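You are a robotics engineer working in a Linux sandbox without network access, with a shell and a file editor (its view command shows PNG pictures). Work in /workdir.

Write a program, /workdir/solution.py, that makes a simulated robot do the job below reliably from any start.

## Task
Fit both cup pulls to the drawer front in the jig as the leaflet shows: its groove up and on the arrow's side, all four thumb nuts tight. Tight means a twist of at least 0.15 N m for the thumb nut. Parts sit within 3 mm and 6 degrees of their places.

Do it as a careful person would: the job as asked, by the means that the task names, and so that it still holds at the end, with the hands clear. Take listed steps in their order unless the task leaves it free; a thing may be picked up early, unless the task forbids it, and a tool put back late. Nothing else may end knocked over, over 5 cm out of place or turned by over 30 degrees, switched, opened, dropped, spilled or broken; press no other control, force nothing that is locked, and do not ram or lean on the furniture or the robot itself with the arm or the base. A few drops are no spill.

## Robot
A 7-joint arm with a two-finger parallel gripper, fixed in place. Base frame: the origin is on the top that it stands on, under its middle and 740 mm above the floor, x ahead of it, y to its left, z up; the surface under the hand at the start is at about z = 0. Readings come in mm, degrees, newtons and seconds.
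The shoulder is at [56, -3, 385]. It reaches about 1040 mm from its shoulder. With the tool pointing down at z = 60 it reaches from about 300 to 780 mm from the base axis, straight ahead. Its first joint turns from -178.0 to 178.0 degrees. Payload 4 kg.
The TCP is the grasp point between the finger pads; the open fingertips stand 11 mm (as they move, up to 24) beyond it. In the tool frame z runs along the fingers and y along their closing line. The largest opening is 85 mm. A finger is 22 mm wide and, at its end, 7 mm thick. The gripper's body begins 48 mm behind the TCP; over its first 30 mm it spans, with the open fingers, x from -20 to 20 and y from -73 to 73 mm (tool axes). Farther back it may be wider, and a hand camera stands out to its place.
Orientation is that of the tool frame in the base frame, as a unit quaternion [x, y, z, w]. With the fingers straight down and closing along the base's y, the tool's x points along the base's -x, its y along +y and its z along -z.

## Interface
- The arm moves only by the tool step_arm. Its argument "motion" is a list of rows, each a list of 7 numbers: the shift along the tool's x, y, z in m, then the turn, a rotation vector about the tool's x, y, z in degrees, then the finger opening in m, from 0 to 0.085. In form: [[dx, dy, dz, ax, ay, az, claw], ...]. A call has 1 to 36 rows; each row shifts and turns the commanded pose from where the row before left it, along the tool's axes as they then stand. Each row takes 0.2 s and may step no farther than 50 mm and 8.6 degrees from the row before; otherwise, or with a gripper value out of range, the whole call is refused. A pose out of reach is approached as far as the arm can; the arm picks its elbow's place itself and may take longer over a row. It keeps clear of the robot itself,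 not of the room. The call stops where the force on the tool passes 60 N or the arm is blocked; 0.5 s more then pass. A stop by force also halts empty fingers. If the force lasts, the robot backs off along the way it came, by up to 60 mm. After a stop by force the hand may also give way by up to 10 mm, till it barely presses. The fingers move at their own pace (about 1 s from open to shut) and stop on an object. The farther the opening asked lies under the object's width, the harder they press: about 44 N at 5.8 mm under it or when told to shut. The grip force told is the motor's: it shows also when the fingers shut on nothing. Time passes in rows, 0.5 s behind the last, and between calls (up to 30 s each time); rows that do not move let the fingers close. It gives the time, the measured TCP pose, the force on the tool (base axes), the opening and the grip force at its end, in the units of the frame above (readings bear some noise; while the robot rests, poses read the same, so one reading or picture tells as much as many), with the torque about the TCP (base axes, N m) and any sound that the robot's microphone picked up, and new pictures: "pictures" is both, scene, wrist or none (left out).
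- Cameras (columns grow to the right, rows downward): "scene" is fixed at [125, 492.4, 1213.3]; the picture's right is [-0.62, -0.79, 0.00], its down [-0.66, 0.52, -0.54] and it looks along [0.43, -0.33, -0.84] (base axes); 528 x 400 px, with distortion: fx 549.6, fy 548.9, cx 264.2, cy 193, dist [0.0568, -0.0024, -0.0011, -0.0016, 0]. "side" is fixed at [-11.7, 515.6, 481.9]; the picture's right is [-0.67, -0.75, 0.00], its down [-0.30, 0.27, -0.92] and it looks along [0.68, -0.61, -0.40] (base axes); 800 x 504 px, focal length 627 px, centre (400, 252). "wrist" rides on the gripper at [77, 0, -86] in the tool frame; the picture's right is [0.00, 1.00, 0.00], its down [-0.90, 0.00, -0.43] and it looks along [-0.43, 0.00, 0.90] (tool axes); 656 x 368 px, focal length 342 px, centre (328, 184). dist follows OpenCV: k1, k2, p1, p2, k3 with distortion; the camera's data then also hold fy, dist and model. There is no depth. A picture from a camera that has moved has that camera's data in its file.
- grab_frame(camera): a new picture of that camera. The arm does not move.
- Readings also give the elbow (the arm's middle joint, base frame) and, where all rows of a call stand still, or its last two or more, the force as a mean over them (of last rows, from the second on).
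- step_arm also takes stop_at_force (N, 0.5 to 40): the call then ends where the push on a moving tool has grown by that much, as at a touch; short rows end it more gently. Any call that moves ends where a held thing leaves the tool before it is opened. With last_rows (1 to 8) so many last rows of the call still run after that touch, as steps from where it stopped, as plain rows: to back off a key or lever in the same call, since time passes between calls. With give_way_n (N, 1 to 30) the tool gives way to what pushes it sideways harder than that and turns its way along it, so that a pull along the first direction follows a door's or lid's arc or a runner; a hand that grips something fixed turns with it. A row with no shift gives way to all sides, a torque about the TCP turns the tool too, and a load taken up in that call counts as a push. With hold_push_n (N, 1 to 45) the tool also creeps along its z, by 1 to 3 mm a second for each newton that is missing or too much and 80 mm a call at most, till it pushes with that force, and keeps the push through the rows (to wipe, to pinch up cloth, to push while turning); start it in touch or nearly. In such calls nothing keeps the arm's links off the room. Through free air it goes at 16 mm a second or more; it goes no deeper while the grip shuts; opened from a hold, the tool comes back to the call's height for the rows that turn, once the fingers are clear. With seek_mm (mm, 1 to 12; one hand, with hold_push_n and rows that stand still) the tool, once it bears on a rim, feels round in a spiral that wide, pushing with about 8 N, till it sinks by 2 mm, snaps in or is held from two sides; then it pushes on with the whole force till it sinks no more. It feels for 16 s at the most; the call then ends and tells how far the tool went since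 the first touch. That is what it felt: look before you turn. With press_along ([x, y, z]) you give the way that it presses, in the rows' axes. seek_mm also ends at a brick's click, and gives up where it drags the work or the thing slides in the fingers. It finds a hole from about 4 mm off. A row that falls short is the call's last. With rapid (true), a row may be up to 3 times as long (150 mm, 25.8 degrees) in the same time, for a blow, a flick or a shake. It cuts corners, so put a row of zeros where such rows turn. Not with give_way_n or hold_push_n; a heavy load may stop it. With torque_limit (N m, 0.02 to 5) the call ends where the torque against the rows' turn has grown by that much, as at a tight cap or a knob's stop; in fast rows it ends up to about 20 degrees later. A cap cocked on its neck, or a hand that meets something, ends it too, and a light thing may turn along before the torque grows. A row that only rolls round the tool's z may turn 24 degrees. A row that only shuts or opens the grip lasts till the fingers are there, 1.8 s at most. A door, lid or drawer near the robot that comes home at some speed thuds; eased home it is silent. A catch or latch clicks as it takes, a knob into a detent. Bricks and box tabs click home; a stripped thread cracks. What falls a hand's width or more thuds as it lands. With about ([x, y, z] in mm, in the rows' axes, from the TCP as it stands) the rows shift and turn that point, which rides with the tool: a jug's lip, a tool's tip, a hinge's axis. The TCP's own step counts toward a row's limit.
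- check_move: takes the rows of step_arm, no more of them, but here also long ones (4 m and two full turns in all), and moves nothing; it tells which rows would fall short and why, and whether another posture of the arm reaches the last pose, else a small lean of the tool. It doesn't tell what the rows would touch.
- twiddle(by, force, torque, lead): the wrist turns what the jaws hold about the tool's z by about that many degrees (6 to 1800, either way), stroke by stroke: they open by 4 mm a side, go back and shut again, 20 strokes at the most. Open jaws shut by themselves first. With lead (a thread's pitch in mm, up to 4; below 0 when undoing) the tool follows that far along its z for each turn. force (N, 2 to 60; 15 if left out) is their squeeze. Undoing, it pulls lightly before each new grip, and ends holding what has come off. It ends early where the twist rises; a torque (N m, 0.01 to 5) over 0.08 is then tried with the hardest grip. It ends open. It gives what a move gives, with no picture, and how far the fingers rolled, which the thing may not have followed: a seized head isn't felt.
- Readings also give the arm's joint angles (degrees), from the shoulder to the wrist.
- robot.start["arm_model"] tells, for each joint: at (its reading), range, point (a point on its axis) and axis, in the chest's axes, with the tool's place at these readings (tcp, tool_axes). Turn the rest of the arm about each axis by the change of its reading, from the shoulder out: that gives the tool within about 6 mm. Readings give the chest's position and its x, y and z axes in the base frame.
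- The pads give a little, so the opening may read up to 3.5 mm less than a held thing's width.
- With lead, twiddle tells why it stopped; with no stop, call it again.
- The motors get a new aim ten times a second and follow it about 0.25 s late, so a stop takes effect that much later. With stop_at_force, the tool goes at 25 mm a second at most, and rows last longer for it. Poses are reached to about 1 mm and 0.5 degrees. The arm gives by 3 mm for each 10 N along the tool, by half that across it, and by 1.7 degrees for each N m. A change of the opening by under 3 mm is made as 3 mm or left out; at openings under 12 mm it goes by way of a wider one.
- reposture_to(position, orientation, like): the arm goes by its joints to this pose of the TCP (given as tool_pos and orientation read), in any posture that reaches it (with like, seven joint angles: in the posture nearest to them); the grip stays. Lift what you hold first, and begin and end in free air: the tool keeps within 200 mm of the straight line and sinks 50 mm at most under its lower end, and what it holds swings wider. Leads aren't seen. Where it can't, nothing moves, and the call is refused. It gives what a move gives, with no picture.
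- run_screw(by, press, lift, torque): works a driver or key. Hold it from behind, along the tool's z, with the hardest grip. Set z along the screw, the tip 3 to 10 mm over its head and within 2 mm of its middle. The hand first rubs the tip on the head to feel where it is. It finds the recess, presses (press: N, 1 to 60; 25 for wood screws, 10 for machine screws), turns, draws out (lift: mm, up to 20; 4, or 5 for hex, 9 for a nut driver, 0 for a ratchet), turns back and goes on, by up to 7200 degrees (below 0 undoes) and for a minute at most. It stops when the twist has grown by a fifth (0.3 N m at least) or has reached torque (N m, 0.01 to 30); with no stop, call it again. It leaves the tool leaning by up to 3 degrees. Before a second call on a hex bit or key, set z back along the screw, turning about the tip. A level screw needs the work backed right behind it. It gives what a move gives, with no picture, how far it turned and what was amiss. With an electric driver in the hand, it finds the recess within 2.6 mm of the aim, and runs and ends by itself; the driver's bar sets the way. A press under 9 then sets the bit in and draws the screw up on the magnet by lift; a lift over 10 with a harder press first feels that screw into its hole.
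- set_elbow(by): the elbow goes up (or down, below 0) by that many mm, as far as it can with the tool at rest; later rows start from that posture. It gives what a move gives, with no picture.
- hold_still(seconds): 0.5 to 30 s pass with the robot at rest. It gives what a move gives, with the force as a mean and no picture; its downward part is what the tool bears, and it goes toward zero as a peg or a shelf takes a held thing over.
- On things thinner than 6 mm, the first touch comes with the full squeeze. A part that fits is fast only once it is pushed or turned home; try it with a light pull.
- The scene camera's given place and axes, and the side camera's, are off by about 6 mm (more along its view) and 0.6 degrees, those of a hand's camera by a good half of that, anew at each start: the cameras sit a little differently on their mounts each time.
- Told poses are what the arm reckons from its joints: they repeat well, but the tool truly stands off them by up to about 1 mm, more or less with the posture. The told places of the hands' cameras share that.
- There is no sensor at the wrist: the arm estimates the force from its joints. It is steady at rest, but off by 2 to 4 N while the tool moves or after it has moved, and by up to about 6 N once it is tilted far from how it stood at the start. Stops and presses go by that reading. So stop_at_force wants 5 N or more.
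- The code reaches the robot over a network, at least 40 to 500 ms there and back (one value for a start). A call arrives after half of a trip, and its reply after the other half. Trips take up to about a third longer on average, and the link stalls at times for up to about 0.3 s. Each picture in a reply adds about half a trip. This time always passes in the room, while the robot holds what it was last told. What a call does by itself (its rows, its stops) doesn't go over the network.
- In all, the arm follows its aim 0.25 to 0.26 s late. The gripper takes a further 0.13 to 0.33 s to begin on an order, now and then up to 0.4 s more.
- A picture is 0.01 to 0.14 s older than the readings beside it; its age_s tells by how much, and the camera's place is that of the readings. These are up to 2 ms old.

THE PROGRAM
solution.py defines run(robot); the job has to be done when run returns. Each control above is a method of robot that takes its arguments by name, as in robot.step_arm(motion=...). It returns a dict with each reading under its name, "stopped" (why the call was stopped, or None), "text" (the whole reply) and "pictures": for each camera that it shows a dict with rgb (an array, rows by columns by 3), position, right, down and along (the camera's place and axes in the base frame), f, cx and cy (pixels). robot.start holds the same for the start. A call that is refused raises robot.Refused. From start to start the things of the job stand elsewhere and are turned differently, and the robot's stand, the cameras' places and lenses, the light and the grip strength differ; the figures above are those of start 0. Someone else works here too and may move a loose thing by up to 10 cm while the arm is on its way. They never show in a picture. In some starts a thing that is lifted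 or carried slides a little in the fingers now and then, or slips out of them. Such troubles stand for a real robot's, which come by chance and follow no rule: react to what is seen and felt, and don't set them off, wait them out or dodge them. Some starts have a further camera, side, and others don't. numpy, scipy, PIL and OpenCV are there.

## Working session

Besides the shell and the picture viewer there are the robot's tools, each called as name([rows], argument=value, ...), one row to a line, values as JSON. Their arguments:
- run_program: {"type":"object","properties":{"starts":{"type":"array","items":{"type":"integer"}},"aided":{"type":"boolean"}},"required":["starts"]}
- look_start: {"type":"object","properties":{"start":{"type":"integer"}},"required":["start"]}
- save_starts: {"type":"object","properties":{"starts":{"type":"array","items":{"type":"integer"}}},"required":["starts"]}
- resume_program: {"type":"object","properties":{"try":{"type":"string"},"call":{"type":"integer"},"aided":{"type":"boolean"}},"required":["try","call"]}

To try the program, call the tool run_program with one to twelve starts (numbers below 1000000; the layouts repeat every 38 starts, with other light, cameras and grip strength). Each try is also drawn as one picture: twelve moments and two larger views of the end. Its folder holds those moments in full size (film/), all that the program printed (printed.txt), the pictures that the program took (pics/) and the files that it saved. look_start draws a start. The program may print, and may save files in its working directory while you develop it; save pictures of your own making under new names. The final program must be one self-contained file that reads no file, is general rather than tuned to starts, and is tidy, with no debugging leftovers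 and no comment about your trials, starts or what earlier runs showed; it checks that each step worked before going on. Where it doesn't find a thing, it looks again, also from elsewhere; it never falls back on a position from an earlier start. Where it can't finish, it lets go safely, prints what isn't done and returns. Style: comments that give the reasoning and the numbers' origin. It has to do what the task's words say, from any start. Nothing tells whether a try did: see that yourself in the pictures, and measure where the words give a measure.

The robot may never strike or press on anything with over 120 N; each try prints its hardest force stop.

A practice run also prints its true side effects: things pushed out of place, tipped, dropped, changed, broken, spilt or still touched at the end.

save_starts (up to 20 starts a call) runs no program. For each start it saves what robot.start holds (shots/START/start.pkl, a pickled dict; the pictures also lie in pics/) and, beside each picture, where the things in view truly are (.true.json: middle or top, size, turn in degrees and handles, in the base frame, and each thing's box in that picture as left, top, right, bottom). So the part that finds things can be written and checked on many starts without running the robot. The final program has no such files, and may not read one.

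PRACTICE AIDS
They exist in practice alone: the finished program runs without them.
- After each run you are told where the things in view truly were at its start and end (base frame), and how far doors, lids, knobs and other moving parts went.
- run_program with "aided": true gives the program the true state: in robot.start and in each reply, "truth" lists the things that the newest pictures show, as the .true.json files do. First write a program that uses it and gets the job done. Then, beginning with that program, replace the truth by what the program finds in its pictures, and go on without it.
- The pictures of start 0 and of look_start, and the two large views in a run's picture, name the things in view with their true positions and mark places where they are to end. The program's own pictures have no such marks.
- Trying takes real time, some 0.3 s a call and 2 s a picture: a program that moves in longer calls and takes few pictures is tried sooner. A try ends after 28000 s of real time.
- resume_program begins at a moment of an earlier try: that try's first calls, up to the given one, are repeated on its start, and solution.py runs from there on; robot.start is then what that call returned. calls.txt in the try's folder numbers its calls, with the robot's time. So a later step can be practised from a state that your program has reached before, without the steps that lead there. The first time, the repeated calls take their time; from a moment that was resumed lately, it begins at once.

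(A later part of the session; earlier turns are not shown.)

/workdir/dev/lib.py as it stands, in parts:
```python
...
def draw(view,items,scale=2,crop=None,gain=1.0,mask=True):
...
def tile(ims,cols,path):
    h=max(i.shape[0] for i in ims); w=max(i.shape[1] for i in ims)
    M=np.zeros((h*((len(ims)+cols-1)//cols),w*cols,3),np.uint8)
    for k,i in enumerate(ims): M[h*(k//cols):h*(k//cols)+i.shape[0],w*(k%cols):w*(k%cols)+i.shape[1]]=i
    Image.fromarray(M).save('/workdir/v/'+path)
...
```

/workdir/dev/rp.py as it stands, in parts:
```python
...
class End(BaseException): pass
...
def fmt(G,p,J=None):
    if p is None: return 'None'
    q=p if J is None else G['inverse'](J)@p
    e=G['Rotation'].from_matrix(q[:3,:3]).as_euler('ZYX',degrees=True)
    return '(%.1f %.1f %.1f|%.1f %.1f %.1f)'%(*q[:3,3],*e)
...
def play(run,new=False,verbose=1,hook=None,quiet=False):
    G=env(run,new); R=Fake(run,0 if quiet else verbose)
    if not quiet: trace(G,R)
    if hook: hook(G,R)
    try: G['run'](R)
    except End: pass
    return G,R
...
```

run_program(starts=[0,2,31,5,7,9,10,12], aided=true)

```text
start 0: the program ran to its end; ended at 515 s after 161 calls; force stops 0; side effects: none; picture: runs/018_start0/film.png
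truly, at the start (base frame, mm): drawer front middle [650.0, -143.0, 27.0], turned 180.0 degrees; copper cup pull middle [944.0, -77.0, 30.0], turned -102.0 degrees; copper cup pull middle [915.0, 25.0, 41.0], turned 180.0 degrees; thick washer middle [415.0, -110.0, 19.0], turned 180.0 degrees; thick washer middle [355.0, -110.0, 19.0], turned 180.0 degrees; thick washer middle [415.0, -55.0, 19.0], turned 180.0 degrees; thick washer middle [355.0, -55.0, 19.0], turned 180.0 degrees; thumb nut middle [415.0, 15.0, 16.0], turned 180.0 degrees; thumb nut middle [355.0, 15.0, 16.0], turned 180.0 degrees; thumb nut middle [415.0, 75.0, 16.0], turned 180.0 degrees; thumb nut middle [355.0, 75.0, 16.0], turned 180.0 degrees; drawer leaflet middle [680.0, -331.0, 133.0], turned 172.0 degrees
truly, at the end (base frame, mm): drawer front middle [650.0, -143.0, 27.0], turned 180.0 degrees; copper cup pull middle [944.0, -77.0, 30.0], turned -102.0 degrees; copper cup pull middle [726.0, -40.0, 57.0], turned 180.0 degrees; thick washer middle [415.0, -110.0, 19.0], turned 180.0 degrees; thick washer middle [355.0, -110.0, 19.0], turned 180.0 degrees; thick washer middle [415.0, -55.0, 19.0], turned 180.0 degrees; thick washer middle [355.0, -55.0, 19.0], turned 180.0 degrees; thumb nut middle [415.0, 15.0, 16.0], turned 180.0 degrees; thumb nut middle [355.0, 15.0, 16.0], turned 180.0 degrees; thumb nut middle [415.0, 75.0, 16.0], turned 180.0 degrees; thumb nut middle [355.0, 75.0, 16.0], turned 180.0 degrees; pull jig middle [650.0, -40.0, 32.0], turned 180.0 degrees; drawer project board middle [650.0, -20.0, 19.0], turned 180.0 degrees
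Setback: no loose pull can be found and taken.
Setback: no loose pull can be found and taken.
Setback: no loose pull can be found and taken.
Setback: no loose pull can be found and taken.
Setback: no loose pull can be found and taken.
Setback: no loose pull can be found and taken.
Setback: no loose pull can be found and taken.
Stopped: 7 tries have failed.
Not done: the pull at -75 mm along the jig is not fitted; the drawer front at +0 mm along the jig is not fitted; the washer at +107 mm along the jig is not fitted; the washer at +43 mm along the jig is not fitted; the washer at -43 mm along the jig is not fitted; the washer at -107 mm along the jig is not fitted; the thumb nut at +107 mm along the jig is not fitted; the thumb nut at +43 mm along the jig is not fitted; the thumb nut at -43 mm along the jig is not fitted; the thumb nut at -107 mm along the jig is not fitted.

start 2: the program ran to its end; ended at 1526 s after 401 calls; force stops 0; side effects: none; picture: runs/018_start2/film.png
truly, at the start (base frame, mm): drawer front middle [650.0, -143.0, 27.0], turned -180.0 degrees; copper cup pull middle [915.0, -90.0, 41.0], turned -180.0 degrees; copper cup pull middle [915.0, 25.0, 41.0], turned -180.0 degrees; thick washer middle [415.0, -110.0, 19.0], turned -180.0 degrees; thick washer middle [355.0, -110.0, 19.0], turned -180.0 degrees; thick washer middle [415.0, -55.0, 19.0], turned -180.0 degrees; thick washer middle [355.0, -55.0, 19.0], turned -180.0 degrees; thumb nut middle [415.0, 15.0, 16.0], turned 180.0 degrees; thumb nut middle [355.0, 15.0, 16.0], turned 180.0 degrees; thumb nut middle [417.0, 60.0, 16.0], turned 44.0 degrees; thumb nut middle [355.0, 75.0, 16.0], turned 180.0 degrees; pull jig middle [650.0, -40.0, 32.0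], turned -180.0 degrees; drawer project board middle [650.0, -20.0, 19.0], turned -180.0 degrees
truly, at the end (base frame, mm): drawer front middle [650.0, -41.0, 63.0], turned -179.0 degrees; copper cup pull middle [724.0, -40.0, 57.0], turned -180.0 degrees; copper cup pull middle [575.0, -41.0, 57.0], turned -180.0 degrees; thick washer middle [693.0, -47.0, 72.0], turned 179.0 degrees; thick washer middle [543.0, -47.0, 72.0], turned -153.0 degrees; thick washer middle [755.0, -46.0, 72.0], turned -155.0 degrees; thick washer middle [607.0, -47.0, 72.0], turned 178.0 degrees; thumb nut middle [756.0, -46.0, 80.0], turned 100.0 degrees; thumb nut middle [607.0, -47.0, 80.0], turned 158.0 degrees; thumb nut middle [692.0, -46.0, 80.0], turned 0.0 degrees; thumb nut middle [543.0, -47.0, 80.0], turned 143.0 degrees; pull jig middle [650.0, -40.0, 32.0], turned 180.0 degrees; drawer project board middle [650.0, -20.0, 19.0], turned 180.0 degrees; drawer leaflet middle [632.0, -358.0, 133.0], turned 165.0 degrees
Setback: the seat of the pull at +75 mm along the jig isn't where it was.
Setback: the seat of the pull at +75 mm along the jig isn't where it was.
Setback: the seat of the pull at +75 mm along the jig isn't where it was.
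Setback: the seat of the pull at +75 mm along the jig isn't where it was.
Setback: the seat of the pull at +75 mm along the jig isn't where it was.
Setback: the seat of the pull at +75 mm along the jig isn't where it was.
Setback: the washer at -43 mm along the jig isn't seen to sit right.
Done.

start 31: the program ran to its end; ended at 1457 s after 368 calls; force stops 0; side effects: none; picture: runs/018_start31/film.png
truly, at the start (base frame, mm): drawer front middle [650.0, -143.0, 27.0], turned 180.0 degrees; copper cup pull middle [915.0, -90.0, 41.0], turned 180.0 degrees; copper cup pull middle [900.0, 2.0, 32.0], turned 103.0 degrees; thick washer middle [415.0, -110.0, 19.0], turned 180.0 degrees; thick washer middle [355.0, -110.0, 19.0], turned 180.0 degrees; thick washer middle [415.0, -55.0, 19.0], turned 180.0 degrees; thick washer middle [355.0, -55.0, 19.0], turned 180.0 degrees; thumb nut middle [415.0, 15.0, 16.0], turned 180.0 degrees; thumb nut middle [355.0, 15.0, 16.0], turned 180.0 degrees; thumb nut middle [415.0, 75.0, 16.0], turned 180.0 degrees; thumb nut middle [351.0, 63.0, 16.0], turned 103.0 degrees; pull jig middle [650.0, -40.0, 32.0], turned -180.0 degrees; drawer project board middle [650.0, -20.0, 19.0], turned -180.0 degrees; drawer leaflet middle [660.0, -336.0, 133.0], turned -178.0 degrees
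truly, at the end (base frame, mm): drawer front middle [651.0, -41.0, 63.0], turned -179.0 degrees; copper cup pull middle [575.0, -41.0, 57.0], turned -180.0 degrees; copper cup pull middle [725.0, -40.0, 57.0], turned 180.0 degrees; thick washer middle [694.0, -46.0, 72.0], turned 172.0 degrees; thick washer middle [607.0, -47.0, 72.0], turned -155.0 degrees; thick washer middle [758.0, -46.0, 72.0], turned 178.0 degrees; thick washer middle [544.0, -47.0, 72.0], turned -157.0 degrees; thumb nut middle [757.0, -46.0, 80.0], turned 153.0 degrees; thumb nut middle [693.0, -46.0, 80.0], turned 153.0 degrees; thumb nut middle [607.0, -47.0, 80.0], turned 140.0 degrees; thumb nut middle [543.0, -47.0, 80.0], turned 63.0 degrees; pull jig middle [650.0, -40.0, 32.0], turned -180.0 degrees; drawer project board middle [650.0, -20.0, 19.0], turned 180.0 degrees; drawer leaflet middle [660.0, -336.0, 133.0], turned -178.0 degrees
Setback: no loose pull can be found and taken.
Setback: the drawer front at +0 mm along the jig isn't seen to sit right.
Setback: the drawer front at +0 mm along the jig isn't seen to sit right.
Setback: the seat of the washer at +107 mm along the jig isn't where it was.
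Done.

start 5: the program ran to its end; ended at 366 s after 124 calls; force stops 0; side effects: none; picture: runs/018_start5/film.png
truly, at the start (base frame, mm): drawer front middle [650.0, -143.0, 27.0], turned -180.0 degrees; copper cup pull middle [915.0, -90.0, 41.0], turned -180.0 degrees; copper cup pull middle [915.0, 25.0, 41.0], turned -180.0 degrees; thick washer middle [415.0, -110.0, 19.0], turned -180.0 degrees; thick washer middle [355.0, -110.0, 19.0], turned -180.0 degrees; thick washer middle [415.0, -55.0, 19.0], turned -180.0 degrees; thick washer middle [355.0, -55.0, 19.0], turned -180.0 degrees; thumb nut middle [415.0, 15.0, 16.0], turned 180.0 degrees; thumb nut middle [355.0, 15.0, 16.0], turned 180.0 degrees; thumb nut middle [402.0, 65.0, 16.0], turned 88.0 degrees; thumb nut middle [345.0, 59.0, 16.0], turned 58.0 degrees; pull jig middle [650.0, -40.0, 32.0], turned -180.0 degrees; drawer project board middle [650.0, -20.0, 19.0], turned -180.0 degrees
truly, at the end (base frame, mm): drawer front middle [650.0, -143.0, 27.0], turned -180.0 degrees; copper cup pull middle [916.0, -90.0, 43.0], turned 179.0 degrees; copper cup pull middle [915.0, 25.0, 41.0], turned 180.0 degrees; thick washer middle [415.0, -110.0, 19.0], turned 180.0 degrees; thick washer middle [355.0, -110.0, 19.0], turned 180.0 degrees; thick washer middle [415.0, -55.0, 19.0], turned 180.0 degrees; thick washer middle [355.0, -55.0, 19.0], turned 180.0 degrees; thumb nut middle [415.0, 15.0, 16.0], turned 180.0 degrees; thumb nut middle [355.0, 15.0, 16.0], turned 180.0 degrees; thumb nut middle [402.0, 65.0, 16.0], turned 88.0 degrees; thumb nut middle [345.0, 59.0, 16.0], turned 58.0 degrees; pull jig middle [650.0, -40.0, 32.0], turned -180.0 degrees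; drawer project board middle [650.0, -20.0, 19.0], turned -180.0 degrees; drawer leaflet middle [691.0, -362.0, 133.0], turned 170.0 degrees
Setback: the seat of the pull at +75 mm along the jig isn't where it was.
Setback: the seat of the pull at +75 mm along the jig isn't where it was.
Setback: the seat of the pull at +75 mm along the jig isn't where it was.
Setback: the seat of the pull at +75 mm along the jig isn't where it was.
Setback: the seat of the pull at +75 mm along the jig isn't where it was.
Setback: the seat of the pull at +75 mm along the jig isn't where it was.
Setback: the seat of the pull at +75 mm along the jig isn't where it was.
Stopped: 7 tries have failed.
Not done: the pull at +75 mm along the jig is not fitted; the pull at -75 mm along the jig is not fitted; the drawer front at +0 mm along the jig is not fitted; the washer at +107 mm along the jig is not fitted; the washer at +43 mm along the jig is not fitted; the washer at -43 mm along the jig is not fitted; the washer at -107 mm along the jig is not fitted; the thumb nut at +107 mm along the jig is not fitted; the thumb nut at +43 mm along the jig is not fitted; the thumb nut at -43 mm along the jig is not fitted; the thumb nut at -107 mm along the jig is not fitted.

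start 7: the program ran to its end; ended at 314 s after 118 calls; force stops 0; side effects: none; picture: runs/018_start7/film.png
truly, at the start (base frame, mm): drawer front middle [600.0, -143.0, 27.0], turned -180.0 degrees; copper cup pull middle [865.0, -90.0, 41.0], turned -180.0 degrees; copper cup pull middle [865.0, 25.0, 41.0], turned -180.0 degrees; thick washer middle [365.0, -110.0, 19.0], turned -180.0 degrees; thick washer middle [305.0, -110.0, 19.0], turned -180.0 degrees; thick washer middle [365.0, -55.0, 19.0], turned -180.0 degrees; thick washer middle [305.0, -55.0, 19.0], turned -180.0 degrees; thumb nut middle [365.0, 15.0, 16.0], turned 180.0 degrees; thumb nut middle [305.0, 15.0, 16.0], turned 180.0 degrees; thumb nut middle [365.0, 75.0, 16.0], turned 180.0 degrees; thumb nut middle [305.0, 75.0, 16.0], turned 180.0 degrees; drawer leaflet middle [569.0, -350.0, 133.0], turned -175.0 degrees
truly, at the end (base frame, mm): drawer front middle [600.0, -143.0, 27.0], turned -180.0 degrees; copper cup pull middle [865.0, -93.0, 43.0], turned 176.0 degrees; copper cup pull middle [866.0, 25.0, 41.0], turned 180.0 degrees; thick washer middle [365.0, -110.0, 19.0], turned 180.0 degrees; thick washer middle [305.0, -110.0, 19.0], turned 180.0 degrees; thick washer middle [365.0, -55.0, 19.0], turned 180.0 degrees; thick washer middle [305.0, -55.0, 19.0], turned 180.0 degrees; thumb nut middle [365.0, 15.0, 16.0], turned 180.0 degrees; thumb nut middle [305.0, 15.0, 16.0], turned 180.0 degrees; thumb nut middle [365.0, 75.0, 16.0], turned 180.0 degrees; thumb nut middle [305.0, 75.0, 16.0], turned 180.0 degrees; pull jig middle [600.0, -40.0, 32.0], turned 180.0 degrees; drawer project board middle [600.0, -20.0, 19.0], turned 180.0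 degrees; drawer leaflet middle [569.0, -350.0, 133.0], turned -175.0 degrees
Setback: a move was stopped (stopped in row 2: the held thing left the tool; the commanded pose is now the measured one).
Setback: the seat of the pull at +75 mm along the jig isn't where it was.
Setback: the seat of the pull at +75 mm along the jig isn't where it was.
Setback: the seat of the pull at +75 mm along the jig isn't where it was.
Setback: the seat of the pull at +75 mm along the jig isn't where it was.
Setback: the seat of the pull at +75 mm along the jig isn't where it was.
Setback: the seat of the pull at +75 mm along the jig isn't where it was.
Stopped: 7 tries have failed.
Not done: the pull at +75 mm along the jig is not fitted; the pull at -75 mm along the jig is not fitted; the drawer front at +0 mm along the jig is not fitted; the washer at +107 mm along the jig is not fitted; the washer at +43 mm along the jig is not fitted; the washer at -43 mm along the jig is not fitted; the washer at -107 mm along the jig is not fitted; the thumb nut at +107 mm along the jig is not fitted; the thumb nut at +43 mm along the jig is not fitted; the thumb nut at -43 mm along the jig is not fitted; the thumb nut at -107 mm along the jig is not fitted.

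start 9: the program ran to its end; ended at 347 s after 124 calls; force stops 0; side effects: none; picture: runs/018_start9/film.png
truly, at the start (base frame, mm): drawer front middle [650.0, -193.0, 27.0], turned -180.0 degrees; copper cup pull middle [915.0, -140.0, 41.0], turned -180.0 degrees; copper cup pull middle [915.0, -25.0, 41.0], turned -180.0 degrees; thick washer middle [415.0, -160.0, 19.0], turned -180.0 degrees; thick washer middle [355.0, -160.0, 19.0], turned -180.0 degrees; thick washer middle [415.0, -105.0, 19.0], turned -180.0 degrees; thick washer middle [355.0, -105.0, 19.0], turned -180.0 degrees; thumb nut middle [421.0, -21.0, 16.0], turned 13.0 degrees; thumb nut middle [355.0, -35.0, 16.0], turned 180.0 degrees; thumb nut middle [425.0, 31.0, 16.0], turned -87.0 degrees; thumb nut middle [374.0, 30.0, 16.0], turned -53.0 degrees
truly, at the end (base frame, mm): drawer front middle [650.0, -193.0, 27.0], turned -180.0 degrees; copper cup pull middle [916.0, -140.0, 41.0], turned -180.0 degrees; copper cup pull middle [915.0, -25.0, 41.0], turned 180.0 degrees; thick washer middle [415.0, -160.0, 19.0], turned 180.0 degrees; thick washer middle [355.0, -160.0, 19.0], turned -180.0 degrees; thick washer middle [415.0, -105.0, 19.0], turned -180.0 degrees; thick washer middle [355.0, -105.0, 19.0], turned -180.0 degrees; thumb nut middle [421.0, -21.0, 16.0], turned 13.0 degrees; thumb nut middle [355.0, -35.0, 16.0], turned -180.0 degrees; thumb nut middle [425.0, 31.0, 16.0], turned -86.0 degrees; thumb nut middle [374.0, 30.0, 16.0], turned -52.0 degrees; drawer leaflet middle [756.0, -404.0, 133.0], turned 173.0 degrees; pull jig middle [650.0, -90.0, 32.0], turned -180.0 degrees; drawer project board middle [650.0, -70.0, 19.0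], turned -180.0 degrees
Setback: the seat of the pull at +75 mm along the jig isn't where it was.
Setback: the seat of the pull at +75 mm along the jig isn't where it was.
Setback: the seat of the pull at +75 mm along the jig isn't where it was.
Setback: the seat of the pull at +75 mm along the jig isn't where it was.
Setback: the seat of the pull at +75 mm along the jig isn't where it was.
Setback: the seat of the pull at +75 mm along the jig isn't where it was.
Setback: the seat of the pull at +75 mm along the jig isn't where it was.
Stopped: 7 tries have failed.
Not done: the pull at +75 mm along the jig is not fitted; the pull at -75 mm along the jig is not fitted; the drawer front at +0 mm along the jig is not fitted; the washer at +107 mm along the jig is not fitted; the washer at +43 mm along the jig is not fitted; the washer at -43 mm along the jig is not fitted; the washer at -107 mm along the jig is not fitted; the thumb nut at +107 mm along the jig is not fitted; the thumb nut at +43 mm along the jig is not fitted; the thumb nut at -43 mm along the jig is not fitted; the thumb nut at -107 mm along the jig is not fitted.

start 10: the program ran to its end; ended at 1683 s after 510 calls; force stops 0; side effects: none; picture: runs/018_start10/film.png
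truly, at the start (base frame, mm): drawer front middle [600.0, -193.0, 27.0], turned -180.0 degrees; copper cup pull middle [865.0, -140.0, 41.0], turned -180.0 degrees; copper cup pull middle [865.0, -25.0, 41.0], turned -180.0 degrees; thick washer middle [365.0, -160.0, 19.0], turned -180.0 degrees; thick washer middle [305.0, -160.0, 19.0], turned -180.0 degrees; thick washer middle [365.0, -105.0, 19.0], turned -180.0 degrees; thick washer middle [305.0, -105.0, 19.0], turned -180.0 degrees; thumb nut middle [382.0, -18.0, 16.0], turned 133.0 degrees; thumb nut middle [305.0, -35.0, 16.0], turned 180.0 degrees; thumb nut middle [365.0, 25.0, 16.0], turned 180.0 degrees; thumb nut middle [305.0, 25.0, 16.0], turned 180.0 degrees
truly, at the end (base frame, mm): drawer front middle [601.0, -90.0, 63.0], turned 180.0 degrees; copper cup pull middle [675.0, -90.0, 57.0], turned 179.0 degrees; copper cup pull middle [525.0, -90.0, 57.0], turned 180.0 degrees; thick washer middle [643.0, -97.0, 72.0], turned 164.0 degrees; thick washer middle [493.0, -96.0, 72.0], turned -171.0 degrees; thick washer middle [707.0, -97.0, 72.0], turned 165.0 degrees; thick washer middle [557.0, -96.0, 72.0], turned 47.0 degrees; thumb nut middle [707.0, -97.0, 80.0], turned 125.0 degrees; thumb nut middle [557.0, -96.0, 80.0], turned 158.0 degrees; thumb nut middle [643.0, -96.0, 80.0], turned 141.0 degrees; thumb nut middle [431.0, -57.0, 19.0], turned -163.0 degrees; pull jig middle [600.0, -90.0, 32.0], turned 180.0 degrees; drawer project board middle [600.0, -70.0, 19.0], turned 180.0 degrees
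Setback: the seat of the pull at +75 mm along the jig isn't where it was.
Setback: the seat of the pull at +75 mm along the jig isn't where it was.
Setback: the seat of the pull at +75 mm along the jig isn't where it was.
Setback: the seat of the pull at +75 mm along the jig isn't where it was.
Setback: the seat of the pull at +75 mm along the jig isn't where it was.
Setback: the seat of the pull at -75 mm along the jig isn't where it was.
Setback: a move was stopped (stopped in row 11: the held thing left the tool; the commanded pose is now the measured one).
Setback: the thumb nut is no longer where it was.
Setback: the seat of the thumb nut at -43 mm along the jig isn't where it was.
Setback: a move was stopped (stopped in row 9: the held thing left the tool; the commanded pose is now the measured one).
Setback: the seat of the thumb nut at -43 mm along the jig isn't where it was.
Setback: the seat of the thumb nut at -43 mm along the jig isn't where it was.
Setback: the thumb nut at -43 mm along the jig isn't seen to sit right.
Setback: no loose thumb nut can be found and taken.
Setback: a move was stopped (stopped in row 9: the held thing left the tool; the commanded pose is now the measured one).
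Setback: no loose thumb nut can be found and taken.
Setback: no loose thumb nut can be found and taken.
Setback: no loose thumb nut can be found and taken.
Setback: no loose thumb nut can be found and taken.
Setback: no loose thumb nut can be found and taken.
Stopped: 7 tries have failed.
Not done: the thumb nut at -107 mm along the jig is not fitted.

start 12: the program ran to its end; ended at 374 s after 124 calls; force stops 0; side effects: none; picture: runs/018_start12/film.png
truly, at the start (base frame, mm): drawer front middle [600.0, -143.0, 27.0], turned -180.0 degrees; copper cup pull middle [865.0, -90.0, 41.0], turned -180.0 degrees; copper cup pull middle [865.0, 25.0, 41.0], turned -180.0 degrees; thick washer middle [365.0, -110.0, 19.0], turned -180.0 degrees; thick washer middle [305.0, -110.0, 19.0], turned -180.0 degrees; thick washer middle [365.0, -55.0, 19.0], turned -180.0 degrees; thick washer middle [305.0, -55.0, 19.0], turned -180.0 degrees; thumb nut middle [355.0, 33.0, 16.0], turned -133.0 degrees; thumb nut middle [305.0, 15.0, 16.0], turned 180.0 degrees; thumb nut middle [365.0, 75.0, 16.0], turned 180.0 degrees; thumb nut middle [288.0, 73.0, 16.0], turned -34.0 degrees; pull jig middle [600.0, -40.0, 32.0], turned -180.0 degrees; drawer project board middle [600.0, -20.0, 19.0], turned -180.0 degrees
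truly, at the end (base frame, mm): drawer front middle [600.0, -143.0, 27.0], turned -180.0 degrees; copper cup pull middle [868.0, -89.0, 43.0], turned -180.0 degrees; copper cup pull middle [865.0, 25.0, 41.0], turned -180.0 degrees; thick washer middle [365.0, -110.0, 19.0], turned -180.0 degrees; thick washer middle [305.0, -110.0, 19.0], turned -180.0 degrees; thick washer middle [365.0, -55.0, 19.0], turned -180.0 degrees; thick washer middle [305.0, -55.0, 19.0], turned -180.0 degrees; thumb nut middle [355.0, 33.0, 16.0], turned -133.0 degrees; thumb nut middle [305.0, 15.0, 16.0], turned -180.0 degrees; thumb nut middle [365.0, 75.0, 16.0], turned -180.0 degrees; thumb nut middle [288.0, 73.0, 16.0], turned -34.0 degrees; pull jig middle [600.0, -40.0, 32.0], turned -180.0 degrees; drawer project board middle [600.0, -20.0, 19.0], turned -180.0 degrees; drawer leaflet middle [618.0, -359.0, 133.0], turned -169.0 degrees
Setback: the seat of the pull at +75 mm along the jig isn't where it was.
Setback: the seat of the pull at +75 mm along the jig isn't where it was.
Setback: the seat of the pull at +75 mm along the jig isn't where it was.
Setback: the seat of the pull at +75 mm along the jig isn't where it was.
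Setback: the seat of the pull at +75 mm along the jig isn't where it was.
Setback: the seat of the pull at +75 mm along the jig isn't where it was.
Setback: the seat of the pull at +75 mm along the jig isn't where it was.
Stopped: 7 tries have failed.
Not done: the pull at +75 mm along the jig is not fitted; the pull at -75 mm along the jig is not fitted; the drawer front at +0 mm along the jig is not fitted; the washer at +107 mm along the jig is not fitted; the washer at +43 mm along the jig is not fitted; the washer at -43 mm along the jig is not fitted; the washer at -107 mm along the jig is not fitted; the thumb nut at +107 mm along the jig is not fitted; the thumb nut at +43 mm along the jig is not fitted; the thumb nut at -43 mm along the jig is not fitted; the thumb nut at -107 mm along the jig is not fitted.
```

```bash
cd /workdir/dev
cat > h6.py <<'E'
from rp import *
from lib import draw,tile
ims=[]
def hook(G,R):
    f=G['Job'].seat_of
    def g(self,place,view):
        j,sh,c=G['fit_pose']([view],G['JIG_EDGES'],self.bench.jig,(2,2,0,0,0,.2),G['FAR']); print(R.i,fmt(G,j,self.bench.jig),sh,c)
        ims.append(draw(view,[(j,G['JIG_EDGES'])],scale=1.2)); raise End()
    G['Job'].seat_of=g
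for s in (5,0): play('018_start%d'%s,hook=hook,quiet=True)
tile(ims,2,'a.png')
E
python h6.py; (python rp.py 018_start10 > /tmp/r10.txt 2>&1 &  python rp.py 018_start31 > /tmp/r31.txt 2>&1; wait); grep -v "touch\|twiddle" /tmp/r31.txt | cut -c1-150 | sed -n '6,42p'
```

```text
21 (0.1 0.1 -0.0|0.1 0.0 -0.0) 1.0 38
21 (0.2 -0.4 -0.0|0.0 0.0 -0.0) 1.0 41
#15 measure pull (914.6 -90.5 38.7|0.1 -0.0 -0.0) true [915. -90.  41.] y180.0 t0
#17 measure pull (900.7 2.7 26.9|-77.3 2.2 28.4) true [900.   2.  32.] y103.0 t28
#21  took lean 39 roll -12 w 68.4 cost 50 off (0.2 0.0 0.0|0.0 0.0 0.0)
#23  SLID (0.9 0.1 1.6|0.0 -4.8 -0.1)
#23  seat (-0.6 -0.4 0.0|0.0 -0.0 0.0)
#28  in (-0.7 -0.3 1.6|-0.0 0.2 -0.1)
#34  inspect (-0.1 1.7 0.3|-1.9 -0.0 0.0) true [724. -39.  59.] y179.0 t2
#35 measure pull None 
Setback: no loose pull can be found and taken.
#54 measure pull (914.5 -90.4 38.1|-0.0 -0.0 -0.0) true [915. -90.  41.] y-180.0 t0
#58  took lean 30 roll -6 w 42.2 cost 0 off (0.5 0.0 0.3|0.0 0.0 0.0)
#60  SLID (-0.4 0.0 -0.7|-0.0 -1.5 0.1)
#60  seat (0.0 -0.1 -0.0|-0.1 -0.0 0.0)
   #63 step_arm {'hold_push_n': 6.0, 'seek_mm': 3} [569.9 -40.7  59.6] w 42.2 F [ 0.  -1.6  2. ]  stopped in row 3: it sank and bears again, or is hel
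#63  in (-1.4 -0.7 -0.6|0.5 0.3 0.2)
#68  inspect (-0.2 -0.8 0.5|0.0 -0.0 -0.0) true [574. -40.  57.] y-180.0 t0
#70 measure drawer front (649.5 -143.2 35.5|-0.1 0.0 -0.0) true [ 650. -143.   27.] y-180.0 t0
#74  took lean 0 roll -14 w 58.1 cost 0 off (0.4 0.0 0.6|0.0 0.0 0.0)
#76  seat (-0.3 0.4 -0.0|0.7 -0.0 -0.0)
   #82 step_arm {'hold_push_n': 6.0, 'seek_mm': 3} [649.2 -39.4  93.9] w 58.1 F [ 1.3 -0.1  1.7]  stopped in row 3: it sank and bears again, or is hel
#82  in (-0.6 0.7 20.3|1.3 -1.9 -0.4)
#87  inspect (-1.6 0.9 20.8|1.4 -6.9 -0.8) true [649. -39.  82.] y-179.0 t7
Setback: the drawer front at +0 mm along the jig isn't seen to sit right.
#97 measure drawer front (647.9 -39.3 90.5|1.3 -6.8 -1.1) true [649. -39.  82.] y-179.0 t7
#101  took lean 7 roll -5 w 58.1 cost 0 off (-0.5 0.0 -0.1|0.0 0.0 0.0)
#103  seat (-0.3 0.4 -0.0|0.7 -0.0 -0.0)
   #109 step_arm {'hold_push_n': 6.0, 'seek_mm': 3} [650.1 -40.4  78.3] w 58.1 F [-1.8 -1.3  2.5]  stopped in row 3: it sank and bears again, or is he
#109  in (0.8 -0.2 3.9|0.5 3.0 0.8)
#114  inspect (1.1 0.1 4.0|0.7 -0.0 -0.0) true [650. -40.  66.] y-179.0 t2
Setback: the drawer front at +0 mm along the jig isn't seen to sit right.
#124 measure drawer front (650.5 -39.9 73.4|0.6 -0.0 0.0) true [650. -40.  66.] y-179.0 t2
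#128  took lean 0 roll -5 w 58.1 cost 0 off (-0.1 0.0 0.8|0.0 0.0 0.0)
#130  seat (-0.3 0.4 -0.0|0.7 -0.0 -0.0)
   #133 step_arm {'hold_push_n': 6.0, 'seek_mm': 3} [649.  -40.9  73.9] w 58.5 F [ 0.7 -0.5  2.8]  stopped in row 3: it sank and bears again, or is he
#133  in (-0.5 -0.9 0.5|1.8 0.3 -1.0)
#138  inspect (-0.9 -1.0 1.4|1.1 -0.0 -0.0) true [649. -41.  63.] y-179.0 t0
#140 measure washer (410.0 -51.8 7.5|0.0 0.0 0.0) true [415. -55.  19.] y-180.0 t0
```

View /workdir/v/a.png

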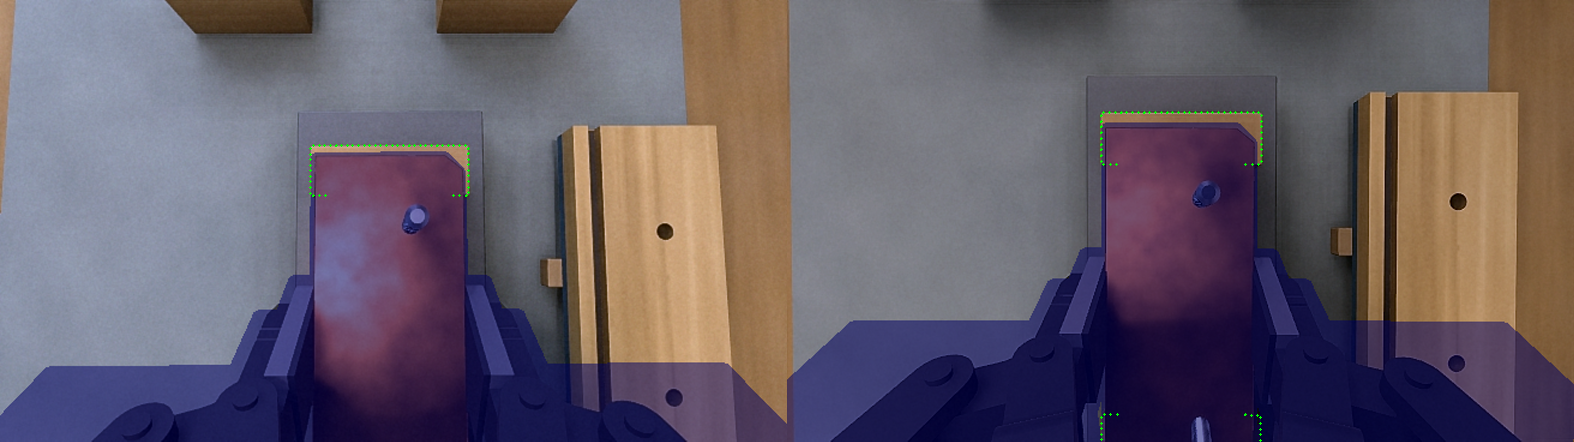

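```bash
cd /workdir/dev; ls; wc -l p*.py; cat mk.sh; cat p1_geom.py p2_vision.py
```

```text
base.py
cal.pkl
cal.py
data.py
e1.py
e2.py
e3.py
ed.py
gv.py
h1.py
h2.py
h3.py
h4.py
h5.py
h6.py
jl.py
lib.py
mk.sh
mont.py
ortho.py
p1_geom.py
p2_vision.py
p3_parts.py
p4_find.py
p5_arm.py
p6_kinds.py
p7_bench.py
p8_job.py
rp.py
t1.py
t10.py
t11.py
t12.py
t13.py
t2.py
t3.py
t4.py
t5.py
t6.py
t7.py
t8.py
t9.py
v1.py
x1.py
x2.py
x3.py
x4.py
x5.py
x6.py
xh.py
xl.py
  104 p1_geom.py
  283 p2_vision.py
   96 p3_parts.py
  230 p4_find.py
  116 p5_arm.py
  221 p6_kinds.py
  211 p7_bench.py
  289 p8_job.py
 1550 total
#!/bin/bash
# usage: mk.sh experiment.py  -> solution.py = parts + experiment
cd /workdir/dev; cat p[0-9]*_*.py $@ > ../solution.py; python -m py_compile ../solution.py
import functools
import itertools
import math
import re
from collections import namedtuple

import cv2
import numpy as np
from scipy.spatial.transform import Rotation


# ------------------------------------------------------------------ poses (mm, degrees)

def frame(at=(0, 0, 0), turn=(0, 0, 0)):
    """A 4 x 4 pose from a position and a rotation vector."""
    pose = np.eye(4)
    pose[:3, :3] = Rotation.from_rotvec(np.asarray(turn, float), degrees=True).as_matrix()
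    pose[:3, 3] = at
    return pose


def shift(x=0.0, y=0.0, z=0.0):
    return frame((x, y, z))


def turn(x=0.0, y=0.0, z=0.0):
    return frame(turn=(x, y, z))


def inverse(pose):
    out = np.eye(4)
    out[:3, :3] = pose[:3, :3].T
    out[:3, 3] = -pose[:3, :3].T @ pose[:3, 3]
    return out


def carry(pose, points):
    return np.asarray(points, float) @ pose[:3, :3].T + pose[:3, 3]


def rotvec(pose):
    return Rotation.from_matrix(pose[:3, :3]).as_rotvec(degrees=True)


def yaw_of(pose):
    return math.degrees(math.atan2(pose[1, 0], pose[0, 0]))


def tilt_of(pose):
    """How far the pose's z stands off the vertical."""
    return math.degrees(math.acos(np.clip(pose[2, 2], -1, 1)))


def wrap(angle, period=360.0):
    return (angle + period / 2) % period - period / 2


def flat(x, y, z, yaw=0.0):
    return frame((x, y, z), (0, 0, yaw))


def raised(pose, by):
    return shift(z=by) @ pose


def between(first, second, share):
    """The pose that share of the way from one pose to another."""
    pose = first @ frame(turn=share * rotvec(inverse(first) @ second))
    pose[:3, 3] = first[:3, 3] + share * (second[:3, 3] - first[:3, 3])
    return pose


def apart(first, second):
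    """Distance and angle between two poses."""
    step = inverse(first) @ second
    return np.linalg.norm(step[:3, 3]), np.linalg.norm(rotvec(step))


def beside_by(first, second):
    """The level distance between two poses."""
    return np.linalg.norm(first[:2, 3] - second[:2, 3])


def box(x, y, z):
    return np.array([(a, b, c) for a in x for b in y for c in z], float)


def filled(points, step):
    """A lattice through the box round some points."""
    return box(*(np.linspace(low, high, 1 + math.ceil((high - low) / step))
                 for low, high in zip(points.min(0), points.max(0))))


def hand(x, y, z, yaw=0.0, lean=0.0):
    """A tool pose with the fingers down.  At yaw 0 they close along y and the camera is on
    the far side, which is the middle of the last joint's range.  A lean points them outward."""
    return flat(x, y, z, yaw) @ turn(y=-lean) @ turn(x=180)


def tip_length(opening):
    """How far the fingertips stand beyond the TCP: they swing on links of 57 mm, from 11 mm
    when open to 24 mm when nearly shut."""
    return math.sqrt(57.0 ** 2 - (opening / 2 - 5.5) ** 2) - 32.8


# ------------------------------------------------------------------ the hand camera

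# The camera's nominal mount (robot data); its axes are the picture's right, down and along.
NOMINAL_MOUNT = shift(77, 0, -86) @ turn(y=-25.5) @ turn(z=90)

# Colour weights that are high on a thing and low beside it; ANY takes an edge of any colours.
LIGHT = (0.7, 0.3, 0.0)
DARK = (-0.7, -0.3, 0.0)
STEEL = (-1.0, 0.0, 1.0)
COPPER = (1.0, -1.5, 0.0)
ANY = (0.0, 0.0, 0.0)


def tool_pose(reply):
    """The tool's pose; a picture's axes are told more finely than the quaternion."""
    pose = np.eye(4)
    picture = (reply.get("pictures") or {}).get("wrist")
    if picture:
        axes = np.array([picture["right"], picture["down"], picture["along"]], float).T
        pose[:3, :3] = Rotation.from_matrix(axes @ NOMINAL_MOUNT[:3, :3].T).as_matrix()
    else:
        pose[:3, :3] = Rotation.from_quat(reply["orientation"]).as_matrix()
    pose[:3, 3] = reply["tool_pos"]
    return pose


def finger_boxes(opening):
    """Pad, finger and knuckle of either side as boxes in the tool frame."""
    tip, half = tip_length(opening), opening / 2
    for side in (-1, 1):
        yield box((-11, 11), (side * half, side * (half + 8)), (tip - 38, tip))
        yield box((-8, 8), (side * (half + 6), side * (half + 15)), (tip - 45, tip - 12))
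        yield box((-19, 19), (side * (half - 1), side * (half + 45)), (tip - 62, tip - 43))


def hues(colours):
    """Redness and yellowness, which don't change with the brightness.  With the mat made grey
    they are 0.3 and 0.4 on wood, 0.7 and 0.7 on copper, 0.25 and 0.75 on brass, 0 on steel."""
    logs = np.log(colours + 5.0)
    return logs[..., 0] - logs[..., 1], logs[..., 1] - logs[..., 2]


class View:
    """A picture of the hand camera with the pose that it was taken from."""

    def __init__(self, reply, mount=NOMINAL_MOUNT, balance=(1, 1, 1), margin=4):
        picture = reply["pictures"]["wrist"]
        self.rgb = picture["rgb"][..., :3].astype(np.float32) * np.float32(balance)
        self.full = 255 * balance[0]
        self.smooth = cv2.GaussianBlur(self.rgb, (0, 0), 0.7)
        self.linear = cv2.GaussianBlur((self.rgb / 255) ** 2.2, (0, 0), 0.7)
        self.focal = picture["f"]
        self.centre = np.array([picture["cx"], picture["cy"]]) - 0.5
        self.tool = tool_pose(reply)
        self.opening = reply["grip_width"]
        self.mount = mount
        self.camera = self.tool @ mount
        self.free = np.ones(self.rgb.shape[:2], np.uint8)
        for corners in finger_boxes(self.opening):
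            self.hide(carry(self.tool, corners), margin)

    def glaring(self, colours):
        """Where the red has run over, so that the hue tells nothing."""
        return colours[..., 0] > 0.95 * self.full

    def eye(self, pose):
        """The camera's place in a thing's frame."""
        return (inverse(pose) @ self.camera)[:3, 3]

    def pixels(self, in_camera):
        return in_camera[..., :2] / np.maximum(in_camera[..., 2:], 1.0) * self.focal + self.centre

    def project(self, points):
        return self.pixels(carry(inverse(self.camera), points))

    def shows(self, pose):
        """Whether a thing there would lie well within the picture."""
        return bool(self.usable(self.project(pose[:3, 3]), 50))

    def in_line(self, first, second):
        return np.linalg.norm(self.project(first[:3, 3]) - self.project(second[:3, 3])) < 8

    def tells_apart(self, first, second, points):
        """Whether a body looks different at two poses, by more than a fit's own error."""
        here, there = (self.project(carry(pose, points)) for pose in (first, second))
        seen = self.usable(here) | self.usable(there)
        return seen.any() and np.linalg.norm(here - there, axis=1)[seen].mean() > 2

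    def on_plane(self, pixel, z):
        """Where the ray through a pixel meets the level plane at height z."""
        ray = self.camera[:3, :3] @ np.append((np.asarray(pixel) - self.centre) / self.focal, 1)
        return self.camera[:3, 3] + ray * (z - self.camera[2, 3]) / ray[2]

    def outline(self, points):
        return cv2.convexHull(np.round(np.clip(self.project(points), -4e3, 4e3)).astype(np.int32))

    def hide(self, points, margin=3):
        """Takes what lies behind this convex body out of use."""
        hull = self.outline(points)
        cv2.fillConvexPoly(self.free, hull, 0)
        cv2.polylines(self.free, [hull], True, 0, 2 * margin)

    def usable(self, pixels, border=2):
        rows, columns = self.free.shape
        u, v = np.round(pixels[..., 0]).astype(int), np.round(pixels[..., 1]).astype(int)
        inside = (u >= border) & (u < columns - border) & (v >= border) & (v < rows - border)
        return inside & (self.free[np.clip(v, 0, rows - 1), np.clip(u, 0, columns - 1)] > 0)

    def sample(self, pixels, image=None):
        grid = np.ascontiguousarray(pixels, np.float32).reshape(-1, pixels.shape[-2], 2)
        values = cv2.remap(self.smooth if image is None else image, grid, None,
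                           cv2.INTER_LINEAR, borderMode=cv2.BORDER_REPLICATE)
        return values.reshape(pixels.shape[:-1] + values.shape[2:])

    def plan(self, middle, half, z, scale):
        """The level plane at height z as seen from above (columns along x, rows along y):
        colours, where they are valid, and the place of the first pixel."""
        half = np.broadcast_to(half, 2)
        xs, ys = (m + np.arange(-h, h, 1 / scale) for m, h in zip(middle, half))
        points = np.stack([*np.meshgrid(xs, ys), np.full((len(ys), len(xs)), z)], -1)
        pixels = self.project(points)
        return self.sample(pixels), self.usable(pixels), np.array([xs[0], ys[0]])


# ------------------------------------------------------------------ fitting edge models
# An edge model is an array with a row for each sample: point, direction and colour weights.
# Seen from the camera, the thing lies to the left of the direction.

# How many pixels far an edge is sought, round by round, after a good or a rough guess.
NEAR = (6, 4, 2.5, 1.5)
FAR = (12, 9, 6, 4, 2.5, 1.5)


def line(a, b, tone, step=2.0, trim=1.0):
    a, b = np.asarray(a, float), np.asarray(b, float)
    length = np.linalg.norm(b - a)
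    along = np.linspace(trim, length - trim, max(2, round(length / step)))[:, None]
    direction = (b - a) / length
    return np.hstack([a + along * direction, np.tile([*direction, *tone], (len(along), 1))])


def polygon(corners, z, tone, step=2.0, skip=()):
    """The sides of a level face whose corners run counterclockwise."""
    count = len(corners)
    return np.vstack([line((*corners[i], z), (*corners[(i + 1) % count], z), tone, step)
                      for i in range(count) if i not in skip])


def circle(x, y, z, radius, tone, count=24, start=0.0, span=360.0):
    angle = np.radians(start + (np.arange(count) + 0.5) * span / count)
    cos, sin, one = np.cos(angle), np.sin(angle), np.ones(count)
    return np.column_stack([x + radius * cos, y + radius * sin, z * one, -sin, cos, 0 * one,
                            np.outer(one, tone)])


def silhouette(body, eye, tone, step=2.0):
    """The outline of a convex body (a cloud of points) as seen from the eye."""
    corners = body[cv2.convexHull(as_seen(body, body, eye), returnPoints=False)[:, 0]]
    sides = np.roll(corners, -1, 0) - corners
    lengths = np.linalg.norm(sides, axis=1)
    ends = np.cumsum(lengths)
    count = round(ends[-1] / step)
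    along = (np.arange(count) + 0.5) * ends[-1] / count
    side = np.searchsorted(ends, along)
    direction = sides[side] / lengths[side, None]
    points = corners[side] + direction * (along - ends[side] + lengths[side])[:, None]
    return np.hstack([points, direction, np.tile(tone, (count, 1))])


def as_seen(points, body, eye):
    """Points in the plane through the body that faces the eye."""
    back = eye - body.mean(0)
    distance = np.linalg.norm(back)
    axes = Rotation.align_vectors([back], [(0, 0, 1)])[0].as_matrix()
    local = (points - eye) @ axes
    return np.float32(local[:, :2] * distance / np.maximum(-local[:, 2:], 1.0))


def beside(edges, body, eye, margin=1.0):
    """The edges that the eye doesn't see in line with a convex body."""
    hull = cv2.convexHull(as_seen(body, body, eye))[:, 0]
    sides = np.roll(hull, -1, 0) - hull
    outward = sides[:, ::-1] * (1, -1) / np.linalg.norm(sides, axis=1, keepdims=True)
    outside = as_seen(edges[:, :3], body, eye) @ outward.T - (hull * outward).sum(1)
    return edges[outside.max(1) > margin]


def turned_body(x, y, *rings):
    """A body that is round about an upright axis, from its radius at some heights."""
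    return np.vstack([circle(x, y, z, radius, ANY, 36)[:, :3] for radius, z in rings])


def moved(pose, edges):
    return np.hstack([carry(pose, edges[:, :3]), edges[:, 3:6] @ pose[:3, :3].T, edges[:, 6:]])


def find_edges(view, to_camera, edges, reach):
    """Looks across each model edge, up to reach pixels far, for the picture's edge.  Gives
    the samples in sight, the pixels found, their normals and the contrast there."""
    seen = moved(to_camera, edges)
    at = view.pixels(seen[:, :3])
    along = view.pixels(seen[:, :3] + 0.1 * seen[:, 3:6]) - at
    along /= np.linalg.norm(along, axis=1, keepdims=True) + 1e-9
    inward = np.column_stack([along[:, 1], -along[:, 0]])
    keep = (seen[:, 2] > 20) & view.usable(at + 2 * inward) & view.usable(at - 2 * inward)
    edges, at, along, inward = edges[keep], at[keep], along[keep], inward[keep]
    if not len(edges):
        return edges, at, inward, np.zeros(0)
    steps = np.arange(-reach - 2.5, reach + 2.51, 0.5)
    across = at[:, None] + steps[None, :, None] * inward[:, None]
    profile = sum(view.sample(across + k * along[:, None]) for k in (-1, 0, 1)) / 3
    rise = profile[:, 4:] - profile[:, :-4]
    tone = edges[:, 6:]
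    slope = np.where(tone.any(1)[:, None], np.einsum("nsc,nc->ns", rise, tone),
                     np.linalg.norm(rise, axis=2) / 1.7)
    # Contrast is taken against the brightness nearby, so that it holds in the hand's shadow.
    slope /= profile.mean((1, 2))[:, None] + 15
    steps = steps[2:-2]
    peak = (slope[:, 3:-3] >= slope[:, 2:-4]) & (slope[:, 3:-3] >= slope[:, 4:-2])
    contrast = np.where(peak, np.clip(slope[:, 3:-3], 0, None), 0)
    best = np.argmax(contrast * np.exp(-0.5 * (steps[3:-3] / reach) ** 2), 1)
    rows = np.arange(len(edges))
    # The lens blurs light, not picture values: the edge's middle is found in linear light.
    light = sum(view.sample(across + k * along[:, None], view.linear) for k in (-1, 0, 1))
    window = (light[:, 4:] - light[:, :-4])[rows[:, None], best[:, None] + np.arange(7)]
    window = np.einsum("nsc,nc->ns", window, window[:, 3])
    top = np.argmax(window[:, 1:-1], 1) + 1
    before, middle, after = (window[rows, top + k] for k in (-1, 0, 1))
    fine = np.clip((after - before) / np.maximum(2 * middle - before - after, 1e-12), -1, 1)
    offset = steps[best + top] + 0.25 * fine
    return edges, at + offset[:, None] * inward, inward, contrast[rows, best]


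def fit(groups, spread, reaches, faint=0.05):
    """Robust least squares of edge models on pictures.  A group is a view, a model (an array,
    or a function of the camera's place in the model's frame) and a function that gives the
    model's pose in the camera's frame from the unknowns.  These start at zero and are
    expected within spread.  Gives the unknowns and, for each group, how many samples are in
    sight and how many of them lie within a pixel of an edge."""
    spread = np.asarray(spread, float)
    unknown = np.zeros(len(spread))
    for reach in reaches:
        found = []
        for view, model, place in groups:
            pose = place(unknown)
            edges = model(inverse(pose)[:3, 3]) if callable(model) else model
            found.append(find_edges(view, pose, edges, reach))

        def misses(values):
            return [((view.pixels(carry(place(values), edges[:, :3])) - at) * normal).sum(1)
                    for (view, _, place), (edges, at, normal, _) in zip(groups, found)]

        trust = np.clip(np.concatenate([f[3] for f in found]) / faint - 0.5, 0, 2) / 2
        miss = np.concatenate(misses(unknown))
        slopes = np.column_stack([(np.concatenate(misses(unknown + 1e-3 * step)) - miss) / 1e-3
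                                  for step in np.diag(spread)])
        change = np.zeros(len(spread))
        for width in (reach, reach / 2, reach / 3, reach / 3, reach / 3):
            weight = trust / (1 + ((miss + slopes @ change) / width) ** 2) ** 2
            weighted = slopes.T * weight
            change = -np.linalg.solve(weighted @ slopes + np.eye(len(spread)),
                                      weighted @ miss + unknown / spread)
        unknown = unknown + change * spread
    support = [(len(miss), int(np.sum((np.abs(miss) < 1.0) & (f[3] > faint))))
               for miss, f in zip(misses(unknown), found)]
    return unknown, support


def fit_pose(views, model, guess, spread, reaches=NEAR, axes=None):
    """Fits a thing's pose; spread is the room along and about its own axes, or the given ones.
    Gives the pose, the share of the samples in sight that agree, and how many do."""
    axes = guess if axes is None else axes
    last = inverse(axes) @ guess

    def placer(first):
        return lambda values: first @ frame(values[:3], values[3:]) @ last

    values, support = fit([(view, model, placer(inverse(view.camera) @ axes)) for view in views],
                          np.maximum(spread, 1e-4), reaches)
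    in_sight, agree = np.sum(support, 0)
    return placer(axes)(values), agree / max(in_sight, 1), agree
```

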